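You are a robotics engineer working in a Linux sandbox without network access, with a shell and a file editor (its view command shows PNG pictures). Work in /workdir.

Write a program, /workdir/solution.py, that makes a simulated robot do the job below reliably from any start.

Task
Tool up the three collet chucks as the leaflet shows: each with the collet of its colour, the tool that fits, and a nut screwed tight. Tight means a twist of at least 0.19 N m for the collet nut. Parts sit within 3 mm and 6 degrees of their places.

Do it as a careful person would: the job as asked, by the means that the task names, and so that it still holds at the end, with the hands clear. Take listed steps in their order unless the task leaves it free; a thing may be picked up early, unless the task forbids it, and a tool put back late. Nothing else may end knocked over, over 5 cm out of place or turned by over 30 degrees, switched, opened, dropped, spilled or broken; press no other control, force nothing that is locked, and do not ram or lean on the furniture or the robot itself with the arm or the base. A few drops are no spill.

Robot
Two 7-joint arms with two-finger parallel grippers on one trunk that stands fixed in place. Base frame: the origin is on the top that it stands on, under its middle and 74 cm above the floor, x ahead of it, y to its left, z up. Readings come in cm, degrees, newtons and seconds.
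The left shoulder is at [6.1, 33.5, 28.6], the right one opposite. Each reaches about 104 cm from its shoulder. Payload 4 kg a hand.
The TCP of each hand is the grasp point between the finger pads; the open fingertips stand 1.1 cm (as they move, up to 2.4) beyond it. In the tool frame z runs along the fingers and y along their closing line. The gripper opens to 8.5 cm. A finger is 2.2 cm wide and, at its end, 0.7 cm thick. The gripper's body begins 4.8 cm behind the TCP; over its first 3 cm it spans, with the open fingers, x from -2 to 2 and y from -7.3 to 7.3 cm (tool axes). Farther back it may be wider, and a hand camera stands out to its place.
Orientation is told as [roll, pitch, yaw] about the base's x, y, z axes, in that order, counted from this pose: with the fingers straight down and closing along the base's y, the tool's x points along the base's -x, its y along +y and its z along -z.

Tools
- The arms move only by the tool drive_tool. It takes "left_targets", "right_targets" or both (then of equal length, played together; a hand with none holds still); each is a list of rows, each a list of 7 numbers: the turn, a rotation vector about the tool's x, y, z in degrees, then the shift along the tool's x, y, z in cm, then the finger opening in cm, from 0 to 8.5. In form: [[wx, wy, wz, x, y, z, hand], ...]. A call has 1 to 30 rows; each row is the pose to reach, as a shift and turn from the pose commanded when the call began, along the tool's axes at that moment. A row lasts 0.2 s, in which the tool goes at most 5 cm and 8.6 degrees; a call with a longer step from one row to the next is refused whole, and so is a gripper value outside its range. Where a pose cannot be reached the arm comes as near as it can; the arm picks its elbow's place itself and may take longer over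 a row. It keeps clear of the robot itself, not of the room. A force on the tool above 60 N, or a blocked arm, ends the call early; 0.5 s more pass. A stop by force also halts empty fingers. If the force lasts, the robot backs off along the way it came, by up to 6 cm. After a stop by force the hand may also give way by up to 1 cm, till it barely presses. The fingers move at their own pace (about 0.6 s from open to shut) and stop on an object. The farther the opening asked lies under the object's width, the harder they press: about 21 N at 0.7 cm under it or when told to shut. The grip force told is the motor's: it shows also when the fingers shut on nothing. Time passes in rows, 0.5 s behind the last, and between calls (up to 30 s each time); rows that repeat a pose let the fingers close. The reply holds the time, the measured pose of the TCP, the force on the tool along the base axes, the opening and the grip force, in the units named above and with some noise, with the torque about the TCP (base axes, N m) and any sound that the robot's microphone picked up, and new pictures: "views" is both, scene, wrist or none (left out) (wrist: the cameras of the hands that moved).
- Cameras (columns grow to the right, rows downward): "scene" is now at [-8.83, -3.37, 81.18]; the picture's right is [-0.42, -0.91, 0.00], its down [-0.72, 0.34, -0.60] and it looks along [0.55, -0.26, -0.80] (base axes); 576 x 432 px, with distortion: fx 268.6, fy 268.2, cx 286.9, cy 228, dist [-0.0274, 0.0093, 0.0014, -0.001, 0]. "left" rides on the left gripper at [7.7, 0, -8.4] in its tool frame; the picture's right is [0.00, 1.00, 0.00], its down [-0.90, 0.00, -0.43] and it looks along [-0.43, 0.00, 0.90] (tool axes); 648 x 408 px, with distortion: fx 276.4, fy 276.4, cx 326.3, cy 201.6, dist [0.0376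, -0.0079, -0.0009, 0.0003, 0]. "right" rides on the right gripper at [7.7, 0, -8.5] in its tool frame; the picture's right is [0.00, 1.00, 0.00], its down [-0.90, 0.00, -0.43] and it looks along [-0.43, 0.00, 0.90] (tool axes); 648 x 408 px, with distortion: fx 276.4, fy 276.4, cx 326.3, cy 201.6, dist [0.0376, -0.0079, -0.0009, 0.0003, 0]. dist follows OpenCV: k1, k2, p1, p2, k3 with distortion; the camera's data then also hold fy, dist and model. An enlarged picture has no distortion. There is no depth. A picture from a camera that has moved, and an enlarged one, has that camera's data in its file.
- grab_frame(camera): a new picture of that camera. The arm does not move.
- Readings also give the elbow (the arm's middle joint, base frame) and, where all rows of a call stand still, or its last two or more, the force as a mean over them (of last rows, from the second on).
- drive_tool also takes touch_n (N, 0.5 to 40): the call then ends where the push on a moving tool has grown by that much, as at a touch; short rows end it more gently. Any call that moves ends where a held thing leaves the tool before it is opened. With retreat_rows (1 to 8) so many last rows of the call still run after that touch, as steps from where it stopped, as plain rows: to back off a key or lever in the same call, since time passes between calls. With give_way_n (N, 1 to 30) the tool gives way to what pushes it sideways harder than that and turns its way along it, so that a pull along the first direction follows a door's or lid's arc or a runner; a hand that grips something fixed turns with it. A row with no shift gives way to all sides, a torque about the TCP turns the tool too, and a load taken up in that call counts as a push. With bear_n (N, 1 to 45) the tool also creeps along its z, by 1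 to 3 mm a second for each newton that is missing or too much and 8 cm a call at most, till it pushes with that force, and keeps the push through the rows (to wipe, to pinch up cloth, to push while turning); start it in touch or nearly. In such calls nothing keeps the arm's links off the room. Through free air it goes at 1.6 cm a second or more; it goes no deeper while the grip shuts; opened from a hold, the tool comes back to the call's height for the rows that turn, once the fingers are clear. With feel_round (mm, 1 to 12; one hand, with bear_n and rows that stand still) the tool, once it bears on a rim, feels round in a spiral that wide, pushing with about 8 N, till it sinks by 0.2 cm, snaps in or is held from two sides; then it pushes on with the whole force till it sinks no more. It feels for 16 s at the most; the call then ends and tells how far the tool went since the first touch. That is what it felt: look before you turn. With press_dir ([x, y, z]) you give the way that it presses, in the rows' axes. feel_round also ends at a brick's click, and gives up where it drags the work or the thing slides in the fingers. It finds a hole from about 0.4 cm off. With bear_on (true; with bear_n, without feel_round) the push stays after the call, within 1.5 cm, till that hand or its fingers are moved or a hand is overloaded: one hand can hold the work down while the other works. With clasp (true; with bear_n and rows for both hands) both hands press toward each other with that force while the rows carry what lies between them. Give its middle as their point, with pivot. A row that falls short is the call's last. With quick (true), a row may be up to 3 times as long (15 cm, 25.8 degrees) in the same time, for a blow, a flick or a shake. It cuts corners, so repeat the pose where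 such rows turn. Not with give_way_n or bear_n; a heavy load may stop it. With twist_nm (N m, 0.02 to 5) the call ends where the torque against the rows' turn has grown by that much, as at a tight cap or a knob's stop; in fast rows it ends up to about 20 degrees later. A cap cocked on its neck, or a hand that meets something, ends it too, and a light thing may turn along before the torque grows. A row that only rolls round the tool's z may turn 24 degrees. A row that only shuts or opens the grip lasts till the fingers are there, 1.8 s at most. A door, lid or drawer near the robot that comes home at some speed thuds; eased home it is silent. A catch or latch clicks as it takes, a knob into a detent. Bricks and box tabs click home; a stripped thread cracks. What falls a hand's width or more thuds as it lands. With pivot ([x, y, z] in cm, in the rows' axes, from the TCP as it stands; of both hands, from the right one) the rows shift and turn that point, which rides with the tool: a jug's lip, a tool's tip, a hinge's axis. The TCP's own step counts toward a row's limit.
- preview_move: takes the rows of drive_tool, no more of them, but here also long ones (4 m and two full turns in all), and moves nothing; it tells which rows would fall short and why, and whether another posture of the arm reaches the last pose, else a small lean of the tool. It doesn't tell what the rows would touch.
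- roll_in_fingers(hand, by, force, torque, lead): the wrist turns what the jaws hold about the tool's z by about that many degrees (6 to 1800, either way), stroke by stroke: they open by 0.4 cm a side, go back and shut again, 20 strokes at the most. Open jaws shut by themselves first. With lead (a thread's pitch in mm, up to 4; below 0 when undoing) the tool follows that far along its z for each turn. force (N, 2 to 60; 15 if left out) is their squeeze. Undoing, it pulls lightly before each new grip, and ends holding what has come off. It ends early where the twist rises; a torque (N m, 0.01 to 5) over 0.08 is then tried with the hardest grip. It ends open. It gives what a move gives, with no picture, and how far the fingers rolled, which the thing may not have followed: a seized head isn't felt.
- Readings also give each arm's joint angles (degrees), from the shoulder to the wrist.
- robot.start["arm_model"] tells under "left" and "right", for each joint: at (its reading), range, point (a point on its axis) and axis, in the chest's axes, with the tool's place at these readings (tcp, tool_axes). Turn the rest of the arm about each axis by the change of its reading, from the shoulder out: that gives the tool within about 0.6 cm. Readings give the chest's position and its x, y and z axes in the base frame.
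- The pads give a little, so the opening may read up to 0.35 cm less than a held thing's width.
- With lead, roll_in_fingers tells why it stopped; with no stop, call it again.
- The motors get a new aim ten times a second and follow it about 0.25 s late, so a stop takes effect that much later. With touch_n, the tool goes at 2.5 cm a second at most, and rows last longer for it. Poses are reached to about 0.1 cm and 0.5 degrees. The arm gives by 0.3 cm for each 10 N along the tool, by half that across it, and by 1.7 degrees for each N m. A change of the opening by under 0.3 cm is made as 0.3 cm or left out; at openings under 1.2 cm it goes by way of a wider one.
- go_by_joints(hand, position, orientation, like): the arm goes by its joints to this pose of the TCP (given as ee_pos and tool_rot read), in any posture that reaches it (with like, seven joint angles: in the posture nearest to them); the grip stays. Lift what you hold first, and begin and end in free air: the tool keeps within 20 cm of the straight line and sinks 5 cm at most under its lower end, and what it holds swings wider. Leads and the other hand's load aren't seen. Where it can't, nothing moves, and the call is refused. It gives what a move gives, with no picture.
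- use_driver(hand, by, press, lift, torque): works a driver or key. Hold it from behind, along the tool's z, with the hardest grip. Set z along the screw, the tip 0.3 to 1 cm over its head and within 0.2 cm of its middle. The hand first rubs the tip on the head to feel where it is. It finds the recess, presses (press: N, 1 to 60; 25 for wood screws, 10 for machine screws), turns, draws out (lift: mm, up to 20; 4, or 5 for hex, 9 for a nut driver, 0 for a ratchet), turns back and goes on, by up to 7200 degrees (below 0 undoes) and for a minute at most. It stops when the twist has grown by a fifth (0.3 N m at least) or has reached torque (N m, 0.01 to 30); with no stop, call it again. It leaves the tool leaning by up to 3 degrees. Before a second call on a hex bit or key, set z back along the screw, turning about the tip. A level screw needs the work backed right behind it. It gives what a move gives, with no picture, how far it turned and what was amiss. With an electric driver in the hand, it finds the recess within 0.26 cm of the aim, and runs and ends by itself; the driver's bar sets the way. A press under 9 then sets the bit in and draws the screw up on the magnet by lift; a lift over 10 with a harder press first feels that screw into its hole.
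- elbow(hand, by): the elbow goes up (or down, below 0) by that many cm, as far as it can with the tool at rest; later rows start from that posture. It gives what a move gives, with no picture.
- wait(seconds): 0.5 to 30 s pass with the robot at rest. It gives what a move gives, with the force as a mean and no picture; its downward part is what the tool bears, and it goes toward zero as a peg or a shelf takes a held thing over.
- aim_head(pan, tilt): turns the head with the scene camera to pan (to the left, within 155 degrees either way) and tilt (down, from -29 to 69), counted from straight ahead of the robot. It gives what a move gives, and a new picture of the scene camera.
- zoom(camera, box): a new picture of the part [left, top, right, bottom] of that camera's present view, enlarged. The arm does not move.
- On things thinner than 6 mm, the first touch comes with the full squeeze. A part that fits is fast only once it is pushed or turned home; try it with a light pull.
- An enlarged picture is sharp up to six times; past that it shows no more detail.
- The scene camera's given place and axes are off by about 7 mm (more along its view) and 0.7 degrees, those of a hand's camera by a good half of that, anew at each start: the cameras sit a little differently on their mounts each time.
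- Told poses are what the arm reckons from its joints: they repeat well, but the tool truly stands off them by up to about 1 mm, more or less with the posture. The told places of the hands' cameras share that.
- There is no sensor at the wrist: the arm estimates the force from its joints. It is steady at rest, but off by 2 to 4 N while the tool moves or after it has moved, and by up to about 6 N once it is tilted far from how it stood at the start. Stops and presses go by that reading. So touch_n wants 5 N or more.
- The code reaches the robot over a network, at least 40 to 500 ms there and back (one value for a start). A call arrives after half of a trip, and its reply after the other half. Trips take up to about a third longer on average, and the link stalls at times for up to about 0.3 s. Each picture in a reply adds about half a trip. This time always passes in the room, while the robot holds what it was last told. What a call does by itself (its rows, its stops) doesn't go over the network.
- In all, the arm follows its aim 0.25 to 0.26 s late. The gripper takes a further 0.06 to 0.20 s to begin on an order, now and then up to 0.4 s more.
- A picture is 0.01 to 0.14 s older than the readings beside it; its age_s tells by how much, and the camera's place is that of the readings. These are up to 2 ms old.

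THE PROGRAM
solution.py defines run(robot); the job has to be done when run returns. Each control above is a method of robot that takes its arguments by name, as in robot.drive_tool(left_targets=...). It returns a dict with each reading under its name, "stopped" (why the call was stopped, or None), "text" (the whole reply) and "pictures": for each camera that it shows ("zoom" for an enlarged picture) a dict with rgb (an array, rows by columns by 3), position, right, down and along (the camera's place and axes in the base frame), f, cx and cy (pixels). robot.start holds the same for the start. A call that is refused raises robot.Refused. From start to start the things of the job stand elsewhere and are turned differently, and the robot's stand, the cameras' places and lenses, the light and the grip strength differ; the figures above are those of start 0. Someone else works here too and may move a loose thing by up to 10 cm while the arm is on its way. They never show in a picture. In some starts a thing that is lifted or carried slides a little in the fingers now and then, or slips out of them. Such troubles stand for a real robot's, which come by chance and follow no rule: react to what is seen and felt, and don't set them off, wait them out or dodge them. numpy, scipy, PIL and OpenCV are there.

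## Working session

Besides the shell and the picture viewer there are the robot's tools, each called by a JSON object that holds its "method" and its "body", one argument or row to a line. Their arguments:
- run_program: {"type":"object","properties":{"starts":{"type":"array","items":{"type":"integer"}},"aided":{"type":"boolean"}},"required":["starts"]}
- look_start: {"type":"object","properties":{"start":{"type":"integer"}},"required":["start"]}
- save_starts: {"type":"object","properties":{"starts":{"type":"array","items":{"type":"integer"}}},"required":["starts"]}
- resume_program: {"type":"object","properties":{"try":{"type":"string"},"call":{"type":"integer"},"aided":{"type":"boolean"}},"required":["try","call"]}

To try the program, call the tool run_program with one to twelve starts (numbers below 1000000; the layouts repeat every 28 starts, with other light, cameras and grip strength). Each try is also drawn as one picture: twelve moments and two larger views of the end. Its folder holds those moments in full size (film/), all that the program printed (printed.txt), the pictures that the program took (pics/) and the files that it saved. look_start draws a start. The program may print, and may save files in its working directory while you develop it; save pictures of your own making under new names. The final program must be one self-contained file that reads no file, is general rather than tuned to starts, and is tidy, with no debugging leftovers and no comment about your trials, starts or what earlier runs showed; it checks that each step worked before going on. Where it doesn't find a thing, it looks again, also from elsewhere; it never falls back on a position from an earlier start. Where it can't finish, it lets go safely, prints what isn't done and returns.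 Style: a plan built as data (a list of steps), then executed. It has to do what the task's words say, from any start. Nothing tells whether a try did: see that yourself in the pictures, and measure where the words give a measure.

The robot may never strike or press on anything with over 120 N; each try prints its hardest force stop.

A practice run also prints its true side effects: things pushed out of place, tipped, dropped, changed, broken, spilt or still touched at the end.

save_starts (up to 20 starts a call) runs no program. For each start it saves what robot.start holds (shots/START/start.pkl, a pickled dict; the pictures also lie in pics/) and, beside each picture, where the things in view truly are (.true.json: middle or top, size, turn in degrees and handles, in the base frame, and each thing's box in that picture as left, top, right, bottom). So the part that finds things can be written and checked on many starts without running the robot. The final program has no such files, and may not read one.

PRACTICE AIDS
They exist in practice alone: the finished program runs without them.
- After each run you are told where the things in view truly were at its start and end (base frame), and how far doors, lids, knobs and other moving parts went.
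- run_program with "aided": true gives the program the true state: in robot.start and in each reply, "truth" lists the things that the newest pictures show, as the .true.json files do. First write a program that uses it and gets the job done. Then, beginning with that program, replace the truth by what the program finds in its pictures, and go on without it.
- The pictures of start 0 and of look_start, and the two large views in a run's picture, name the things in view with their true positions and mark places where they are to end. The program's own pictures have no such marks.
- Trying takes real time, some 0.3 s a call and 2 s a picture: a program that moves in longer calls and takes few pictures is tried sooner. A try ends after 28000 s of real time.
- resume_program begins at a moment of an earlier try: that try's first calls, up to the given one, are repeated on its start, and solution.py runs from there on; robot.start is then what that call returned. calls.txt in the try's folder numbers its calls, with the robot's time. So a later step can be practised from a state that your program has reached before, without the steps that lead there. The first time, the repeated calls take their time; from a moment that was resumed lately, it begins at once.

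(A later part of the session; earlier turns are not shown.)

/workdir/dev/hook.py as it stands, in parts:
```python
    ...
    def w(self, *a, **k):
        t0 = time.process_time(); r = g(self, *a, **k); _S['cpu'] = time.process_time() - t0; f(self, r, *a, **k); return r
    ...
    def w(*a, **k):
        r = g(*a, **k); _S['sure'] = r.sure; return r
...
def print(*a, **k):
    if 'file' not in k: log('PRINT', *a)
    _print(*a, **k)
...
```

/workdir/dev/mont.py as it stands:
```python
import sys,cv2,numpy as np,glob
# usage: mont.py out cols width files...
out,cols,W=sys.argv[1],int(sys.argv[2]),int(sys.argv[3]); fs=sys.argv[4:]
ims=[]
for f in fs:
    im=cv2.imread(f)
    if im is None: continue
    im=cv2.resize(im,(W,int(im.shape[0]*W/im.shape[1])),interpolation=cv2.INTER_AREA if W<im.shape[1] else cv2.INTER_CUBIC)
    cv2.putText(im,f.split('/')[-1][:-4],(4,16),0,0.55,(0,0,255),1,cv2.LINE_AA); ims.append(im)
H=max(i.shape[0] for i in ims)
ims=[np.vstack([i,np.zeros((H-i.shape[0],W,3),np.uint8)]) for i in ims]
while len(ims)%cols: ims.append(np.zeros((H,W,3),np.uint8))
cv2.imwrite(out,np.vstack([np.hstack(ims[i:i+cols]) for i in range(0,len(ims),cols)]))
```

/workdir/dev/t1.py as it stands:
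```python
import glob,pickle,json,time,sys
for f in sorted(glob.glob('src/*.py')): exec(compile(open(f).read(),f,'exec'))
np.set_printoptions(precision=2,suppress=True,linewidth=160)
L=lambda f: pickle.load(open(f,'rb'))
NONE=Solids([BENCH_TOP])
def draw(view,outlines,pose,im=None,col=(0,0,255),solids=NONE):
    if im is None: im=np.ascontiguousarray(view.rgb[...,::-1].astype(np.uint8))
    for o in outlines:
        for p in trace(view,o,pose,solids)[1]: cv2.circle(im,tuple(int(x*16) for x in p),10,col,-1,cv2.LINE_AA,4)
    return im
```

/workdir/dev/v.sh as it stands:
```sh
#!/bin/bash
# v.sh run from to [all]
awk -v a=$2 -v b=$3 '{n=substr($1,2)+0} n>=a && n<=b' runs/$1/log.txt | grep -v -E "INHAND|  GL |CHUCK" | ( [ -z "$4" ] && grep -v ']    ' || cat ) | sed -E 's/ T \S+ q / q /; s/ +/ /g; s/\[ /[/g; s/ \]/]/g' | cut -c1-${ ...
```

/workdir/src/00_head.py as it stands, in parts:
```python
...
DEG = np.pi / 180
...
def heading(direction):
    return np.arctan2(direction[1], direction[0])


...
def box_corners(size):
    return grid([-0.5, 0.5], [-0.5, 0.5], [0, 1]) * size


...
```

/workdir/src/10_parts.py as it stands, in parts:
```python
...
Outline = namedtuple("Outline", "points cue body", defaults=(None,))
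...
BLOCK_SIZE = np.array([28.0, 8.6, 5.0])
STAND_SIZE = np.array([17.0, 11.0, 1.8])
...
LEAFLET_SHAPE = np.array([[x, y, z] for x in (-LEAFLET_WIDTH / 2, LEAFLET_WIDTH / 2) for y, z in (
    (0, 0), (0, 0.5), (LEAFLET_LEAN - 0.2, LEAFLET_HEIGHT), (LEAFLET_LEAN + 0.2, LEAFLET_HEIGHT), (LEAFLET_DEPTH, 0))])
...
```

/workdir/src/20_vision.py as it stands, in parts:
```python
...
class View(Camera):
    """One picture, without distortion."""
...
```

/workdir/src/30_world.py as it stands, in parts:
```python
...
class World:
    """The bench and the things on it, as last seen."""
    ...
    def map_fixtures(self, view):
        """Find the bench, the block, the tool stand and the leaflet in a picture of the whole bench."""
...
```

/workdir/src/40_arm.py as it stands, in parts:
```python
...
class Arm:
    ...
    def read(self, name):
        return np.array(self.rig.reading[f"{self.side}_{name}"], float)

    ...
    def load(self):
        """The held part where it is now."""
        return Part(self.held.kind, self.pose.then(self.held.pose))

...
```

View /tmp/m.png

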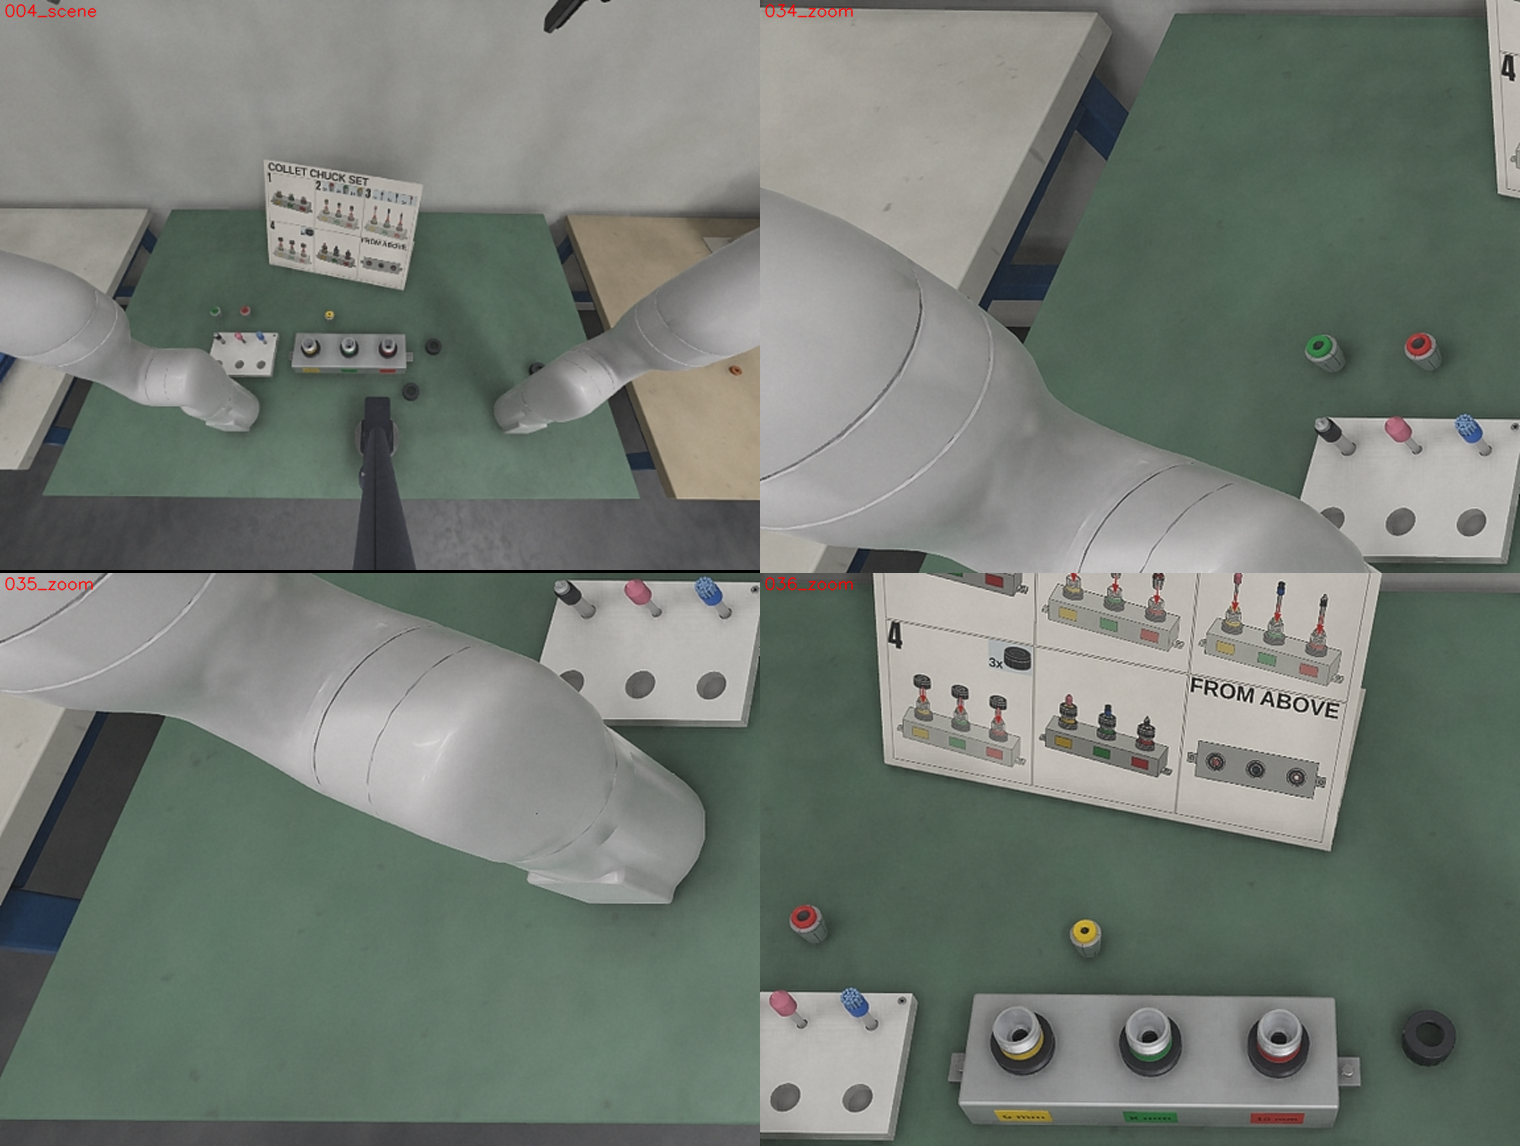

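```bash
cd /workdir && cat runs/014_start15/pics/004_scene.json | head -c 900; echo; cat > dev/t0.py <<'EOF'
exec(open('dev/t1.py').read())
import os
def pic(f):
    d=json.load(open(f[:-4]+'.json')); d['rgb']=cv2.imread(f)[...,::-1].copy(); return d
class Fake:
    def __init__(s,st): s.start=st
def truth(s):
    T=[]
    for c in ('scene','left','right'): T+=json.load(open(f'shots/{s%28}/pics/000_{c}.true.json'))['things']
    return list({(t['name'],tuple(t['centre'])):t for t in T}.values())
EOF
cat > dev/t12.py <<'EOF'
exec(open('dev/t0.py').read())
v=View(pic('runs/014_start15/pics/004_scene.png'),np.zeros(6)); w=World(); b=w.map_fixtures(v); print(b.place,w.stand.place,heading(w.stand.rot[:,0])/DEG)
for s in range(28):
    T=truth(s); print(s,[ (t['name'][:3],t['centre']) for t in T if t['name'][:3] in('gri','deb','edg')], [t['name'] for t in T if t['name'].split()[-1] not in ('collet','nut','leaflet','point','brush','finder')])
EOF
python3 dev/t12.py
```

```text
{"position": [-8.93, -0.01, 80.23], "right": [-0.0014, -1.0, 0.0], "down": [-0.8662, 0.0012, -0.4998], "along": [0.4998, -0.0007, -0.8662], "f": 241.5, "cx": 286.9, "cy": 228.0, "fy": 241.1, "dist": [-0.0274, 0.0093, 0.0014, -0.001, 0], "model": "radial", "age_s": 0.045}
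[20.25  7.25  0.  ] [20.99 35.81  0.  ] 87.41938990291608
0 [('gri', [30.0, -7.0, 3.9]), ('deb', [35.5, -7.0, 3.9]), ('edg', [24.5, -7.0, 3.9])] []
1 [('gri', [30.0, -7.0, 3.9]), ('deb', [35.5, -7.0, 3.9]), ('edg', [24.5, -7.0, 3.9])] []
2 [('gri', [20.0, -7.0, 3.9]), ('deb', [25.5, -7.0, 3.9]), ('edg', [14.5, -7.0, 3.9])] []
3 [('gri', [30.0, -7.0, 3.9]), ('deb', [35.5, -7.0, 3.9]), ('edg', [24.5, -7.0, 3.9])] []
4 [('gri', [30.0, -7.0, 3.9]), ('deb', [35.5, -7.0, 3.9]), ('edg', [24.5, -7.0, 3.9])] []
5 [('gri', [30.0, -7.0, 3.9]), ('deb', [35.5, -7.0, 3.9]), ('edg', [24.5, -7.0, 3.9])] []
6 [('gri', [30.0, -7.0, 3.9]), ('deb', [35.5, -7.0, 3.9]), ('edg', [24.5, -7.0, 3.9])] []
7 [('gri', [20.0, -7.0, 3.9]), ('deb', [25.5, -7.0, 3.9]), ('edg', [14.5, -7.0, 3.9])] []
8 [('gri', [30.0, -7.0, 3.9]), ('deb', [35.5, -7.0, 3.9]), ('edg', [24.5, -7.0, 3.9])] []
9 [('gri', [30.0, -7.0, 3.9]), ('deb', [35.5, -7.0, 3.9]), ('edg', [24.5, -7.0, 3.9])] []
10 [('gri', [30.0, -7.0, 3.9]), ('deb', [35.5, -7.0, 3.9]), ('edg', [24.5, -7.0, 3.9])] []
11 [('gri', [23.0, 20.0, 3.9]), ('deb', [23.0, 14.5, 3.9]), ('edg', [23.0, 25.5, 3.9])] []
12 [('gri', [30.0, -7.0, 3.9]), ('deb', [35.5, -7.0, 3.9]), ('edg', [24.5, -7.0, 3.9])] []
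13 [('gri', [51.6, 40.3, 3.9]), ('deb', [47.7, 36.4, 3.9]), ('edg', [55.5, 44.2, 3.9])] []
14 [('gri', [30.0, -7.0, 3.9]), ('deb', [35.5, -7.0, 3.9]), ('edg', [24.5, -7.0, 3.9])] []
15 [('gri', [23.0, 35.0, 3.9]), ('deb', [23.0, 29.5, 3.9]), ('edg', [23.0, 40.5, 3.9])] []
16 [('gri', [20.0, -7.0, 3.9]), ('deb', [25.5, -7.0, 3.9]), ('edg', [14.5, -7.0, 3.9])] []
17 [('gri', [30.0, -7.0, 3.9]), ('deb', [35.5, -7.0, 3.9]), ('edg', [24.5, -7.0, 3.9])] []
18 [('gri', [30.0, -7.0, 3.9]), ('deb', [35.5, -7.0, 3.9]), ('edg', [24.5, -7.0, 3.9])] []
19 [('gri', [20.0, -7.0, 3.9]), ('deb', [25.5, -7.0, 3.9]), ('edg', [14.5, -7.0, 3.9])] []
20 [('gri', [70.0, 7.0, 3.9]), ('deb', [64.5, 7.0, 3.9]), ('edg', [75.5, 7.0, 3.9])] []
21 [('gri', [30.0, -7.0, 3.9]), ('deb', [35.5, -7.0, 3.9]), ('edg', [24.5, -7.0, 3.9])] []
22 [('gri', [30.0, -7.0, 3.9]), ('deb', [35.5, -7.0, 3.9]), ('edg', [24.5, -7.0, 3.9])] []
23 [('gri', [23.0, 30.0, 3.9]), ('deb', [23.0, 24.5, 3.9]), ('edg', [23.0, 35.5, 3.9])] []
24 [('gri', [30.0, -7.0, 3.9]), ('deb', [35.5, -7.0, 3.9]), ('edg', [24.5, -7.0, 3.9])] []
25 [('gri', [70.0, 7.0, 3.9]), ('deb', [64.5, 7.0, 3.9]), ('edg', [75.5, 7.0, 3.9])] []
26 [('gri', [30.0, -7.0, 3.9]), ('deb', [35.5, -7.0, 3.9]), ('edg', [24.5, -7.0, 3.9])] []
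27 [('gri', [30.0, -7.0, 3.9]), ('deb', [35.5, -7.0, 3.9]), ('edg', [24.5, -7.0, 3.9])] []
```

```bash
cd /workdir && cat > dev/t12.py <<'EOF'
exec(open('dev/t0.py').read())
e=np.array([0.05,0.11,0.35,-0.12*DEG,0.04*DEG,-0.66*DEG])
v=View(pic('runs/014_start15/pics/004_scene.png'),e); w=World(); b=w.map_fixtures(v); print(b.place,w.stand.place,heading(w.stand.rot[:,0])/DEG)
_m=match_template
def match_template(*a):
    r=_m(*a); print(r[0],r[1].place); return r
b=w.map_fixtures(v)
im=None
for pose,pts in ((b,box_corners(BLOCK_SIZE)),(w.stand,box_corners(STAND_SIZE)),(w.leaflet,LEAFLET_SHAPE)): im=draw(v,[Outline(pts,'plain')],pose,im)
cv2.imwrite('/tmp/a.png',cv2.resize(im,None,fx=2,fy=2))
EOF
python3 dev/t12.py; grep -E "SURVEY|CAL" runs/014_start15/log.txt | head -3
```

```text
[20.  7.  0.] [20.64 13.49  0.  ] 90.56404027419515
0.8367659002542496 [20.  7.  0.]
0.887109637260437 [21.25 13.75  0.  ]
1.0 [45.25 14.75  0.  ]
[12 32s] CAL left {'scene': array([ 0.05,  0.12,  0.36, -0.15,  0.11, -0.36]), 'right': array([-0., -0.,  0.,  0.,  0., -0.]), 'left': array([ 0.01,  0.22, -0.03, -0.43, -0.24,  0.32])} block [19.98  6.88  0.  ] 89.65420714856111 ['red', 'green', 'yellow'] leaflet [54.66 11.05  0.  ] wall [[-1.    0.01  0.   73.69]] 15
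[22 61s] CAL right {'scene': array([ 0.05,  0.11,  0.35, -0.12,  0.04, -0.66]), 'right': array([-0.17,  0.47, -0.05,  0.28, -0.01,  0.52]), 'left': array([-0.06,  0.25, -0.03, -0.38, -0.09,  0.02])} block [19.98  6.91  0.  ] 90.00400708479026 ['red', 'green', 'yellow'] leaflet [54.7  11.28  0.  ] wall [[-1.  -0.  -0.  72.7]] 27
[33 67s] SURVEY [('green collet', [31.8, 44.7, 1.7], 0), ('red collet', [32.0, 36.4, 1.7], 0), ('yellow collet', [31.0, 13.1, 1.7], 0), ('nut', [22.7, -14.7, 1.0], 0), ('nut', [10.8, -8.3, 1.0], 0), ('nut', [16.2, -41.2, 1.0], 0), ('edge finder', [23.3, 41.5, 0.5], 84), ('grinding point', [26.5, 38.8, 0.5], 82), ('deburring brush', [26.9, 33.1, 0.5], 83)] missing []
```

```bash
cd /workdir && grep -n -E "PRINT|STEP|REFUSED" runs/014_start13/log.txt | cut -c1-200 | head -50; grep -n -E "PRINT|REFUSED" runs/014_start15/log.txt | cut -c1-200 | head -30
```

```text
1:[0 0s] STEP 0 map the bench
7:[4 7s] STEP 1 calibrate the left camera
29:[12 28s] STEP 2 calibrate the right camera
52:[21 52s] STEP 3 find the parts
56:[31 57s] STEP 4 put the yellow collet into the yellow chuck
116:[71 126s] STEP 5 put the green collet into the green chuck
148:[86 158s] STEP 6 put the red collet into the red chuck
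182:[102 192s] STEP 7 put the grinding point into the yellow chuck
227:[123 230s] STEP 8 put the deburring brush into the green chuck
261:[139 263s] STEP 9 put the edge finder into the red chuck
277:[147 281s] PRINT put the edge finder into the red chuck: the edge finder slipped out of the fingers
313:[194 317s] PRINT put the edge finder into the red chuck: the edge finder is out of reach
354:[252 423s] REFUSED go_by_joints was refused: it found no way there; nothing moved {'hand': 'right', 'position': array([ 1., 27., 10.]), 'orientation': array([  0., -38.,  14.]), 'like': array([ -4
356:[253 425s] REFUSED go_by_joints was refused: it found no way there; nothing moved {'hand': 'right', 'position': array([ 1., 27., 10.]), 'orientation': array([  0., -38.,  14.]), 'like': array([ -4
358:[254 427s] REFUSED go_by_joints was refused: it found no way there; nothing moved {'hand': 'right', 'position': array([ 1., 27., 10.]), 'orientation': array([  0., -38.,  14.]), 'like': array([ -4
359:[254 427s] REFUSED go_by_joints was refused: it found no way there; nothing moved {'hand': 'right', 'position': array([ 1., 27., 10.]), 'orientation': array([  0., -38.,  14.]), 'like': array([ -4
361:[255 430s] REFUSED go_by_joints was refused: it found no way there; nothing moved {'hand': 'right', 'position': array([ 1., 27., 10.]), 'orientation': array([  0., -38.,  14.]), 'like': array([ -4
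363:[256 431s] REFUSED go_by_joints was refused: it found no way there; nothing moved {'hand': 'right', 'position': array([ 1., 27., 10.]), 'orientation': array([  0., -38.,  14.]), 'like': array([ -4
367:[259 442s] REFUSED go_by_joints was refused: it found no way there; nothing moved {'hand': 'right', 'position': array([ 1., 27., 10.]), 'orientation': array([  0., -38.,  14.]), 'like': array([ -4
369:[260 444s] REFUSED go_by_joints was refused: it found no way there; nothing moved {'hand': 'right', 'position': array([ 1., 27., 10.]), 'orientation': array([  0., -38.,  14.]), 'like': array([ -4
371:[261 445s] REFUSED go_by_joints was refused: it found no way there; nothing moved {'hand': 'right', 'position': array([ 1., 27., 10.]), 'orientation': array([  0., -38.,  14.]), 'like': array([ -4
372:[261 445s] PRINT put the edge finder into the red chuck: no clear way for the right arm
374:[261 445s] REFUSED go_by_joints was refused: it found no way there; nothing moved {'hand': 'right', 'position': array([ 1., 27., 10.]), 'orientation': array([  0., -38.,  14.]), 'like': array([ -4
376:[262 448s] REFUSED go_by_joints was refused: it found no way there; nothing moved {'hand': 'right', 'position': array([ 1., 27., 10.]), 'orientation': array([  0., -38.,  14.]), 'like': array([ -4
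377:[262 448s] REFUSED go_by_joints was refused: it found no way there; nothing moved {'hand': 'right', 'position': array([-0., 28.,  9.]), 'orientation': array([  2., -36.,  15.]), 'like': array([ -4
380:[264 459s] REFUSED go_by_joints was refused: it found no way there; nothing moved {'hand': 'right', 'position': array([ 1., 27., 10.]), 'orientation': array([  0., -38.,  14.]), 'like': array([ -4
382:[265 461s] REFUSED go_by_joints was refused: it found no way there; nothing moved {'hand': 'right', 'position': array([ 1., 27., 10.]), 'orientation': array([  0., -38.,  14.]), 'like': array([ -4
384:[266 463s] REFUSED go_by_joints was refused: it found no way there; nothing moved {'hand': 'right', 'position': array([ 1., 27., 10.]), 'orientation': array([  0., -38.,  14.]), 'like': array([ -4
385:[266 463s] REFUSED go_by_joints was refused: it found no way there; nothing moved {'hand': 'right', 'position': array([ 1., 27., 10.]), 'orientation': array([  0., -38.,  14.]), 'like': array([ -4
386:[266 463s] REFUSED go_by_joints was refused: it found no way there; nothing moved {'hand': 'right', 'position': array([ 1., 27., 10.]), 'orientation': array([ -5., -41.,  19.]), 'like': array([ -4
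388:[267 465s] REFUSED go_by_joints was refused: it found no way there; nothing moved {'hand': 'right', 'position': array([ 1., 27., 10.]), 'orientation': array([ -5., -41.,  19.]), 'like': array([ -4
389:[267 465s] PRINT put the edge finder into the red chuck: no clear way for the right arm
391:[267 465s] REFUSED go_by_joints was refused: it found no way there; nothing moved {'hand': 'right', 'position': array([ 1., 27., 10.]), 'orientation': array([  0., -38.,  14.]), 'like': array([ -4
392:[267 465s] REFUSED go_by_joints was refused: it found no way there; nothing moved {'hand': 'right', 'position': array([ 1., 27., 10.]), 'orientation': array([ -4., -41.,  18.]), 'like': array([ -4
393:[267 465s] REFUSED go_by_joints was refused: it found no way there; nothing moved {'hand': 'right', 'position': array([ 1., 27., 10.]), 'orientation': array([ -5., -42.,  20.]), 'like': array([ -4
394:[267 465s] REFUSED go_by_joints was refused: it found no way there; nothing moved {'hand': 'right', 'position': array([ 1., 27., 10.]), 'orientation': array([  0., -38.,  14.]), 'like': array([ -4
395:[267 465s] REFUSED go_by_joints was refused: it found no way there; nothing moved {'hand': 'right', 'position': array([ 1., 27., 10.]), 'orientation': array([ -4., -41.,  18.]), 'like': array([ -4
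396:[267 465s] REFUSED go_by_joints was refused: it found no way there; nothing moved {'hand': 'right', 'position': array([ 1., 27., 10.]), 'orientation': array([ -6., -42.,  20.]), 'like': array([ -4
400:[270 480s] REFUSED go_by_joints was refused: it found no way there; nothing moved {'hand': 'right', 'position': array([ 1., 27., 10.]), 'orientation': array([  0., -38.,  14.]), 'like': array([ -4
402:[271 482s] REFUSED go_by_joints was refused: it found no way there; nothing moved {'hand': 'right', 'position': array([ 1., 27., 10.]), 'orientation': array([  0., -38.,  14.]), 'like': array([ -4
404:[272 484s] REFUSED go_by_joints was refused: it found no way there; nothing moved {'hand': 'right', 'position': array([ 1., 27., 10.]), 'orientation': array([  0., -38.,  14.]), 'like': array([ -4
405:[272 484s] PRINT put the edge finder into the red chuck: no clear way for the right arm
406:[272 484s] STEP 10 set a nut on the yellow chuck
448:[296 544s] STEP 11 screw the nut of the yellow chuck tight
465:[306 702s] STEP 12 set a nut on the green chuck
501:[325 748s] STEP 13 screw the nut of the green chuck tight
521:[338 900s] STEP 16 take the hands away
523:[339 904s] PRINT Not done: put the edge finder into the red chuck; set a nut on the red chuck; screw the nut of the red chuck tight
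601:[530 1202s] PRINT put the grinding point into the yellow chuck: the grinding point could not be taken
716:[647 1457s] PRINT put the grinding point into the yellow chuck: the grinding point is out of reach
1201:[1146 2554s] PRINT put the grinding point into the yellow chuck: the grinding point could not be taken
1720:[1662 3714s] PRINT put the grinding point into the yellow chuck: the grinding point could not be taken
2035:[1978 4411s] PRINT put the grinding point into the yellow chuck: the grinding point is out of reach
2419:[2413 5333s] PRINT put the deburring brush into the green chuck: the deburring brush could not be taken
2861:[2885 6359s] PRINT put the deburring brush into the green chuck: the deburring brush could not be taken
3170:[3206 7059s] REFUSED go_by_joints was refused: it found no way there; nothing moved {'hand': 'left', 'position': array([28., 51., 24.]), 'orientation': array([ -0., -20., 150.]), 'like': array([-
3293:[3340 7318s] PRINT put the deburring brush into the green chuck: the deburring brush could not be taken
3646:[3710 8106s] REFUSED go_by_joints was refused: it found no way there; nothing moved {'hand': 'right', 'position': array([-11., -28.,  61.]), 'orientation': array([ -60.,   30., -102.]), 'like': a
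3648:[3711 8110s] REFUSED go_by_joints was refused: it found no way there; nothing moved {'hand': 'right', 'position': array([-11., -28.,  61.]), 'orientation': array([ -60.,   30., -102.]), 'like': a
3656:[3718 8124s] PRINT put the deburring brush into the green chuck: the deburring brush is out of reach
3797:[3878 8454s] PRINT put the deburring brush into the green chuck: the deburring brush is out of reach
3819:[3918 8506s] PRINT put the edge finder into the red chuck: the edge finder is out of reach
3832:[3936 8534s] PRINT put the edge finder into the red chuck: the edge finder is out of reach
3845:[3954 8561s] PRINT put the edge finder into the red chuck: the edge finder is out of reach
3876:[4002 8654s] PRINT put the edge finder into the red chuck: no clear way for the left arm
3878:[4002 8654s] PRINT put the edge finder into the red chuck: no clear way for the left arm
3880:[4002 8654s] PRINT take the hands away: no clear way for the left arm
3881:[4002 8654s] PRINT take the hands away: no clear way for the left arm
3882:[4002 8654s] PRINT take the hands away: no clear way for the left arm
3883:[4002 8654s] PRINT take the hands away: no clear way for the left arm
3884:[4002 8654s] PRINT take the hands away: no clear way for the left arm
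3885:[4002 8654s] PRINT Not done: put the grinding point into the yellow chuck; put the deburring brush into the green chuck; put the edge finder into the red chuck; set a nut on the yellow chuck; scr
```

```bash
cd /workdir && cat > dev/t13.py <<'EOF'
exec(open('dev/t0.py').read())
out=[]
for f in sorted(glob.glob('runs/01[34]_*/k*insp.pkl')):
    d=L(f)
    if d['keep']!='edge finder' or 'start15' in f: continue
    n='/tmp/'+f.split('/')[1][1:]+'_'+f.split('/')[2][1:4]+'.png'; cv2.imwrite(n,d['pic']['rgb'][:, 124:524,::-1]); out.append(n)
print(len(out))
os.system('python3 dev/mont.py /tmp/m.png 4 380 '+' '.join(out[:12]))
EOF
python3 dev/t13.py
```

```text
27
```

View /tmp/m.png

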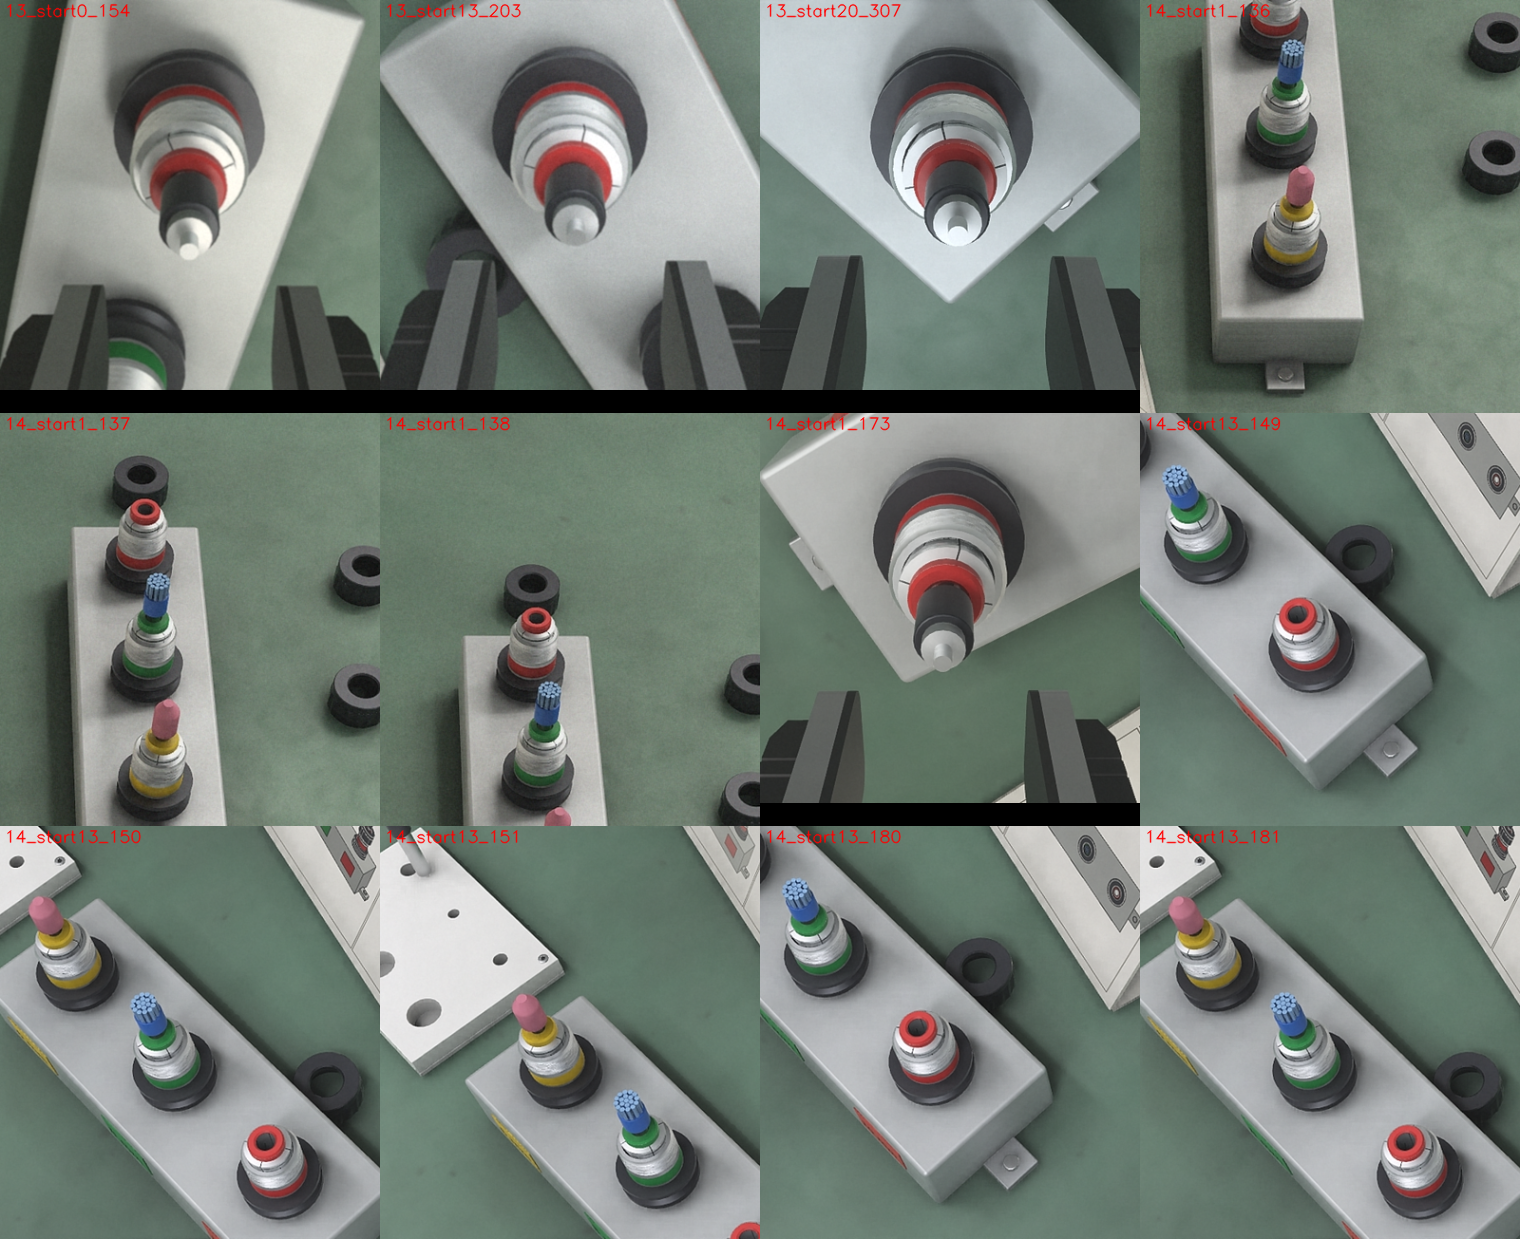

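```bash
cd /workdir && W=330 dev/v.sh 014_start13 140 196; python3 - <<'EOF'
import pickle,glob
for f in sorted(glob.glob('runs/014_start13/k1[4-9]*.pkl')):
    d=pickle.load(open(f,'rb')); print(f[-13:],[(t['name'][:4],t['centre'],t['tilt']) for t in d['truth'] if 'edge' in t['name']])
EOF
```

```text
[140 267s] AT cost 1.0 cpu 0.0
[141 267s] LOOK True edge finder [55.3 44.17 3.9] sl0.0 ERR [-0.2 -0.03 0.] tilt 0 sure 0.91
[145 276s] GRIP True edge finder [55.3 44.17 3.9] sl0.0 ERR [-0.1 -0.03 0.] tilt 1 sure 0.87 [0.07 0. 6.98]
[147 281s] PRINT put the edge finder into the red chuck: the edge finder slipped out of the fingers
[149 285s] INSPECT scene red None sure 0.19
[150 285s] INSPECT scene green None sure 0.20
[151 285s] INSPECT scene yellow None sure 0.00
[161 285s] SCAN scene ['nut [30.78 14.52 1.] sl0.0 ERR [-0.12 0.02 0.] tilt 0', 'edge finder [56.25 43.86 3.9] sl0.0 ERR [1.05 0.86 -1.4] tilt 0'] missing [] cpu 0.8
[161 285s] SURVEY [('nut', [4.6, -15.2, 1.0], 0), ('nut', [21.2, -1.2, 1.0], 0), ('nut', [30.8, 14.5, 1.0], 0), ('edge finder', [56.2, 43.9, 3.9], 0)] missing []
[161 285s] PLAN edge finder [56.25 43.86 3.9] sl0.0 ERR [1.05 0.86 -1.4] tilt 0 left cost 1.5 tilt 0 cpu 0.5
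[163 295s] AT cost 1.5 cpu 0.0
[164 295s] LOOK True edge finder [55.13 43.69 3.9] sl0.0 ERR [-0.07 0.69 -1.4] tilt 0 sure 0.46
[167 302s] GRIP False edge finder [55.13 43.69 3.9] sl0.0 ERR [-0.07 0.69 -1.4] tilt 0 sure 0.13 None
[168 306s] PLAN edge finder [55.13 43.69 3.9] sl0.0 ERR [-0.07 0.69 -1.4] tilt 0 left cost 0.8 tilt 0 cpu 0.5
[169 307s] AT cost 0.8 cpu 0.0
[178 307s] SCAN left ['nut [21.23 -1.24 1.] sl0.0 ERR [-0.17 0.16 0.] tilt 0', 'nut [30.78 14.52 1.] sl0.0 ERR [-0.12 0.02 0.] tilt 0'] missing ['edge finder'] cpu 3.2
[178 307s] LOOK False edge finder [55.13 43.69 3.9] sl0.0 ERR [-0.07 0.69 -1.4] tilt 0 sure 0.30
[180 317s] INSPECT scene red None sure 0.19
[181 317s] INSPECT scene green None sure 0.20
[182 317s] INSPECT scene yellow None sure 0.00
[194 317s] SCAN scene ['nut [30.78 14.52 1.] sl0.0 ERR [-0.12 0.02 0.] tilt 0', 'edge finder [6.28 2.39 0.64] sl87.7 ERR [-48.92 -40.61 -4.66] tilt 0'] missing [] cpu 10.3
[194 317s] SURVEY [('nut', [4.6, -15.2, 1.0], 0), ('nut', [21.2, -1.2, 1.0], 0), ('nut', [30.8, 14.5, 1.0], 0), ('edge finder', [6.3, 2.4, 0.6], 88)] missing []
[194 317s] PRINT put the edge finder into the red chuck: the edge finder is out of reach
[195 317s] INSPECT scene red None sure 0.20
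[196 317s] INSPECT scene green None sure 0.20
k141_look.pkl [('edge', [55.5, 44.2, 3.9], 0)]
k145_grip.pkl [('edge', [55.4, 44.2, 3.9], 1)]
k149_insp.pkl [('edge', [55.2, 43.0, 5.3], 0)]
k150_insp.pkl [('edge', [55.2, 43.0, 5.3], 0)]
k151_insp.pkl [('edge', [55.2, 43.0, 5.3], 0)]
k164_look.pkl [('edge', [55.2, 43.0, 5.3], 0)]
k167_grip.pkl [('edge', [55.2, 43.0, 5.3], 0)]
k178_look.pkl [('edge', [55.2, 43.0, 5.3], 0)]
k180_insp.pkl [('edge', [55.2, 43.0, 5.3], 0)]
k181_insp.pkl [('edge', [55.2, 43.0, 5.3], 0)]
k182_insp.pkl [('edge', [55.2, 43.0, 5.3], 0)]
k195_insp.pkl [('edge', [55.2, 43.0, 5.3], 0)]
k196_insp.pkl [('edge', [55.2, 43.0, 5.3], 0)]
k197_insp.pkl [('edge', [55.2, 43.0, 5.3], 0)]
```

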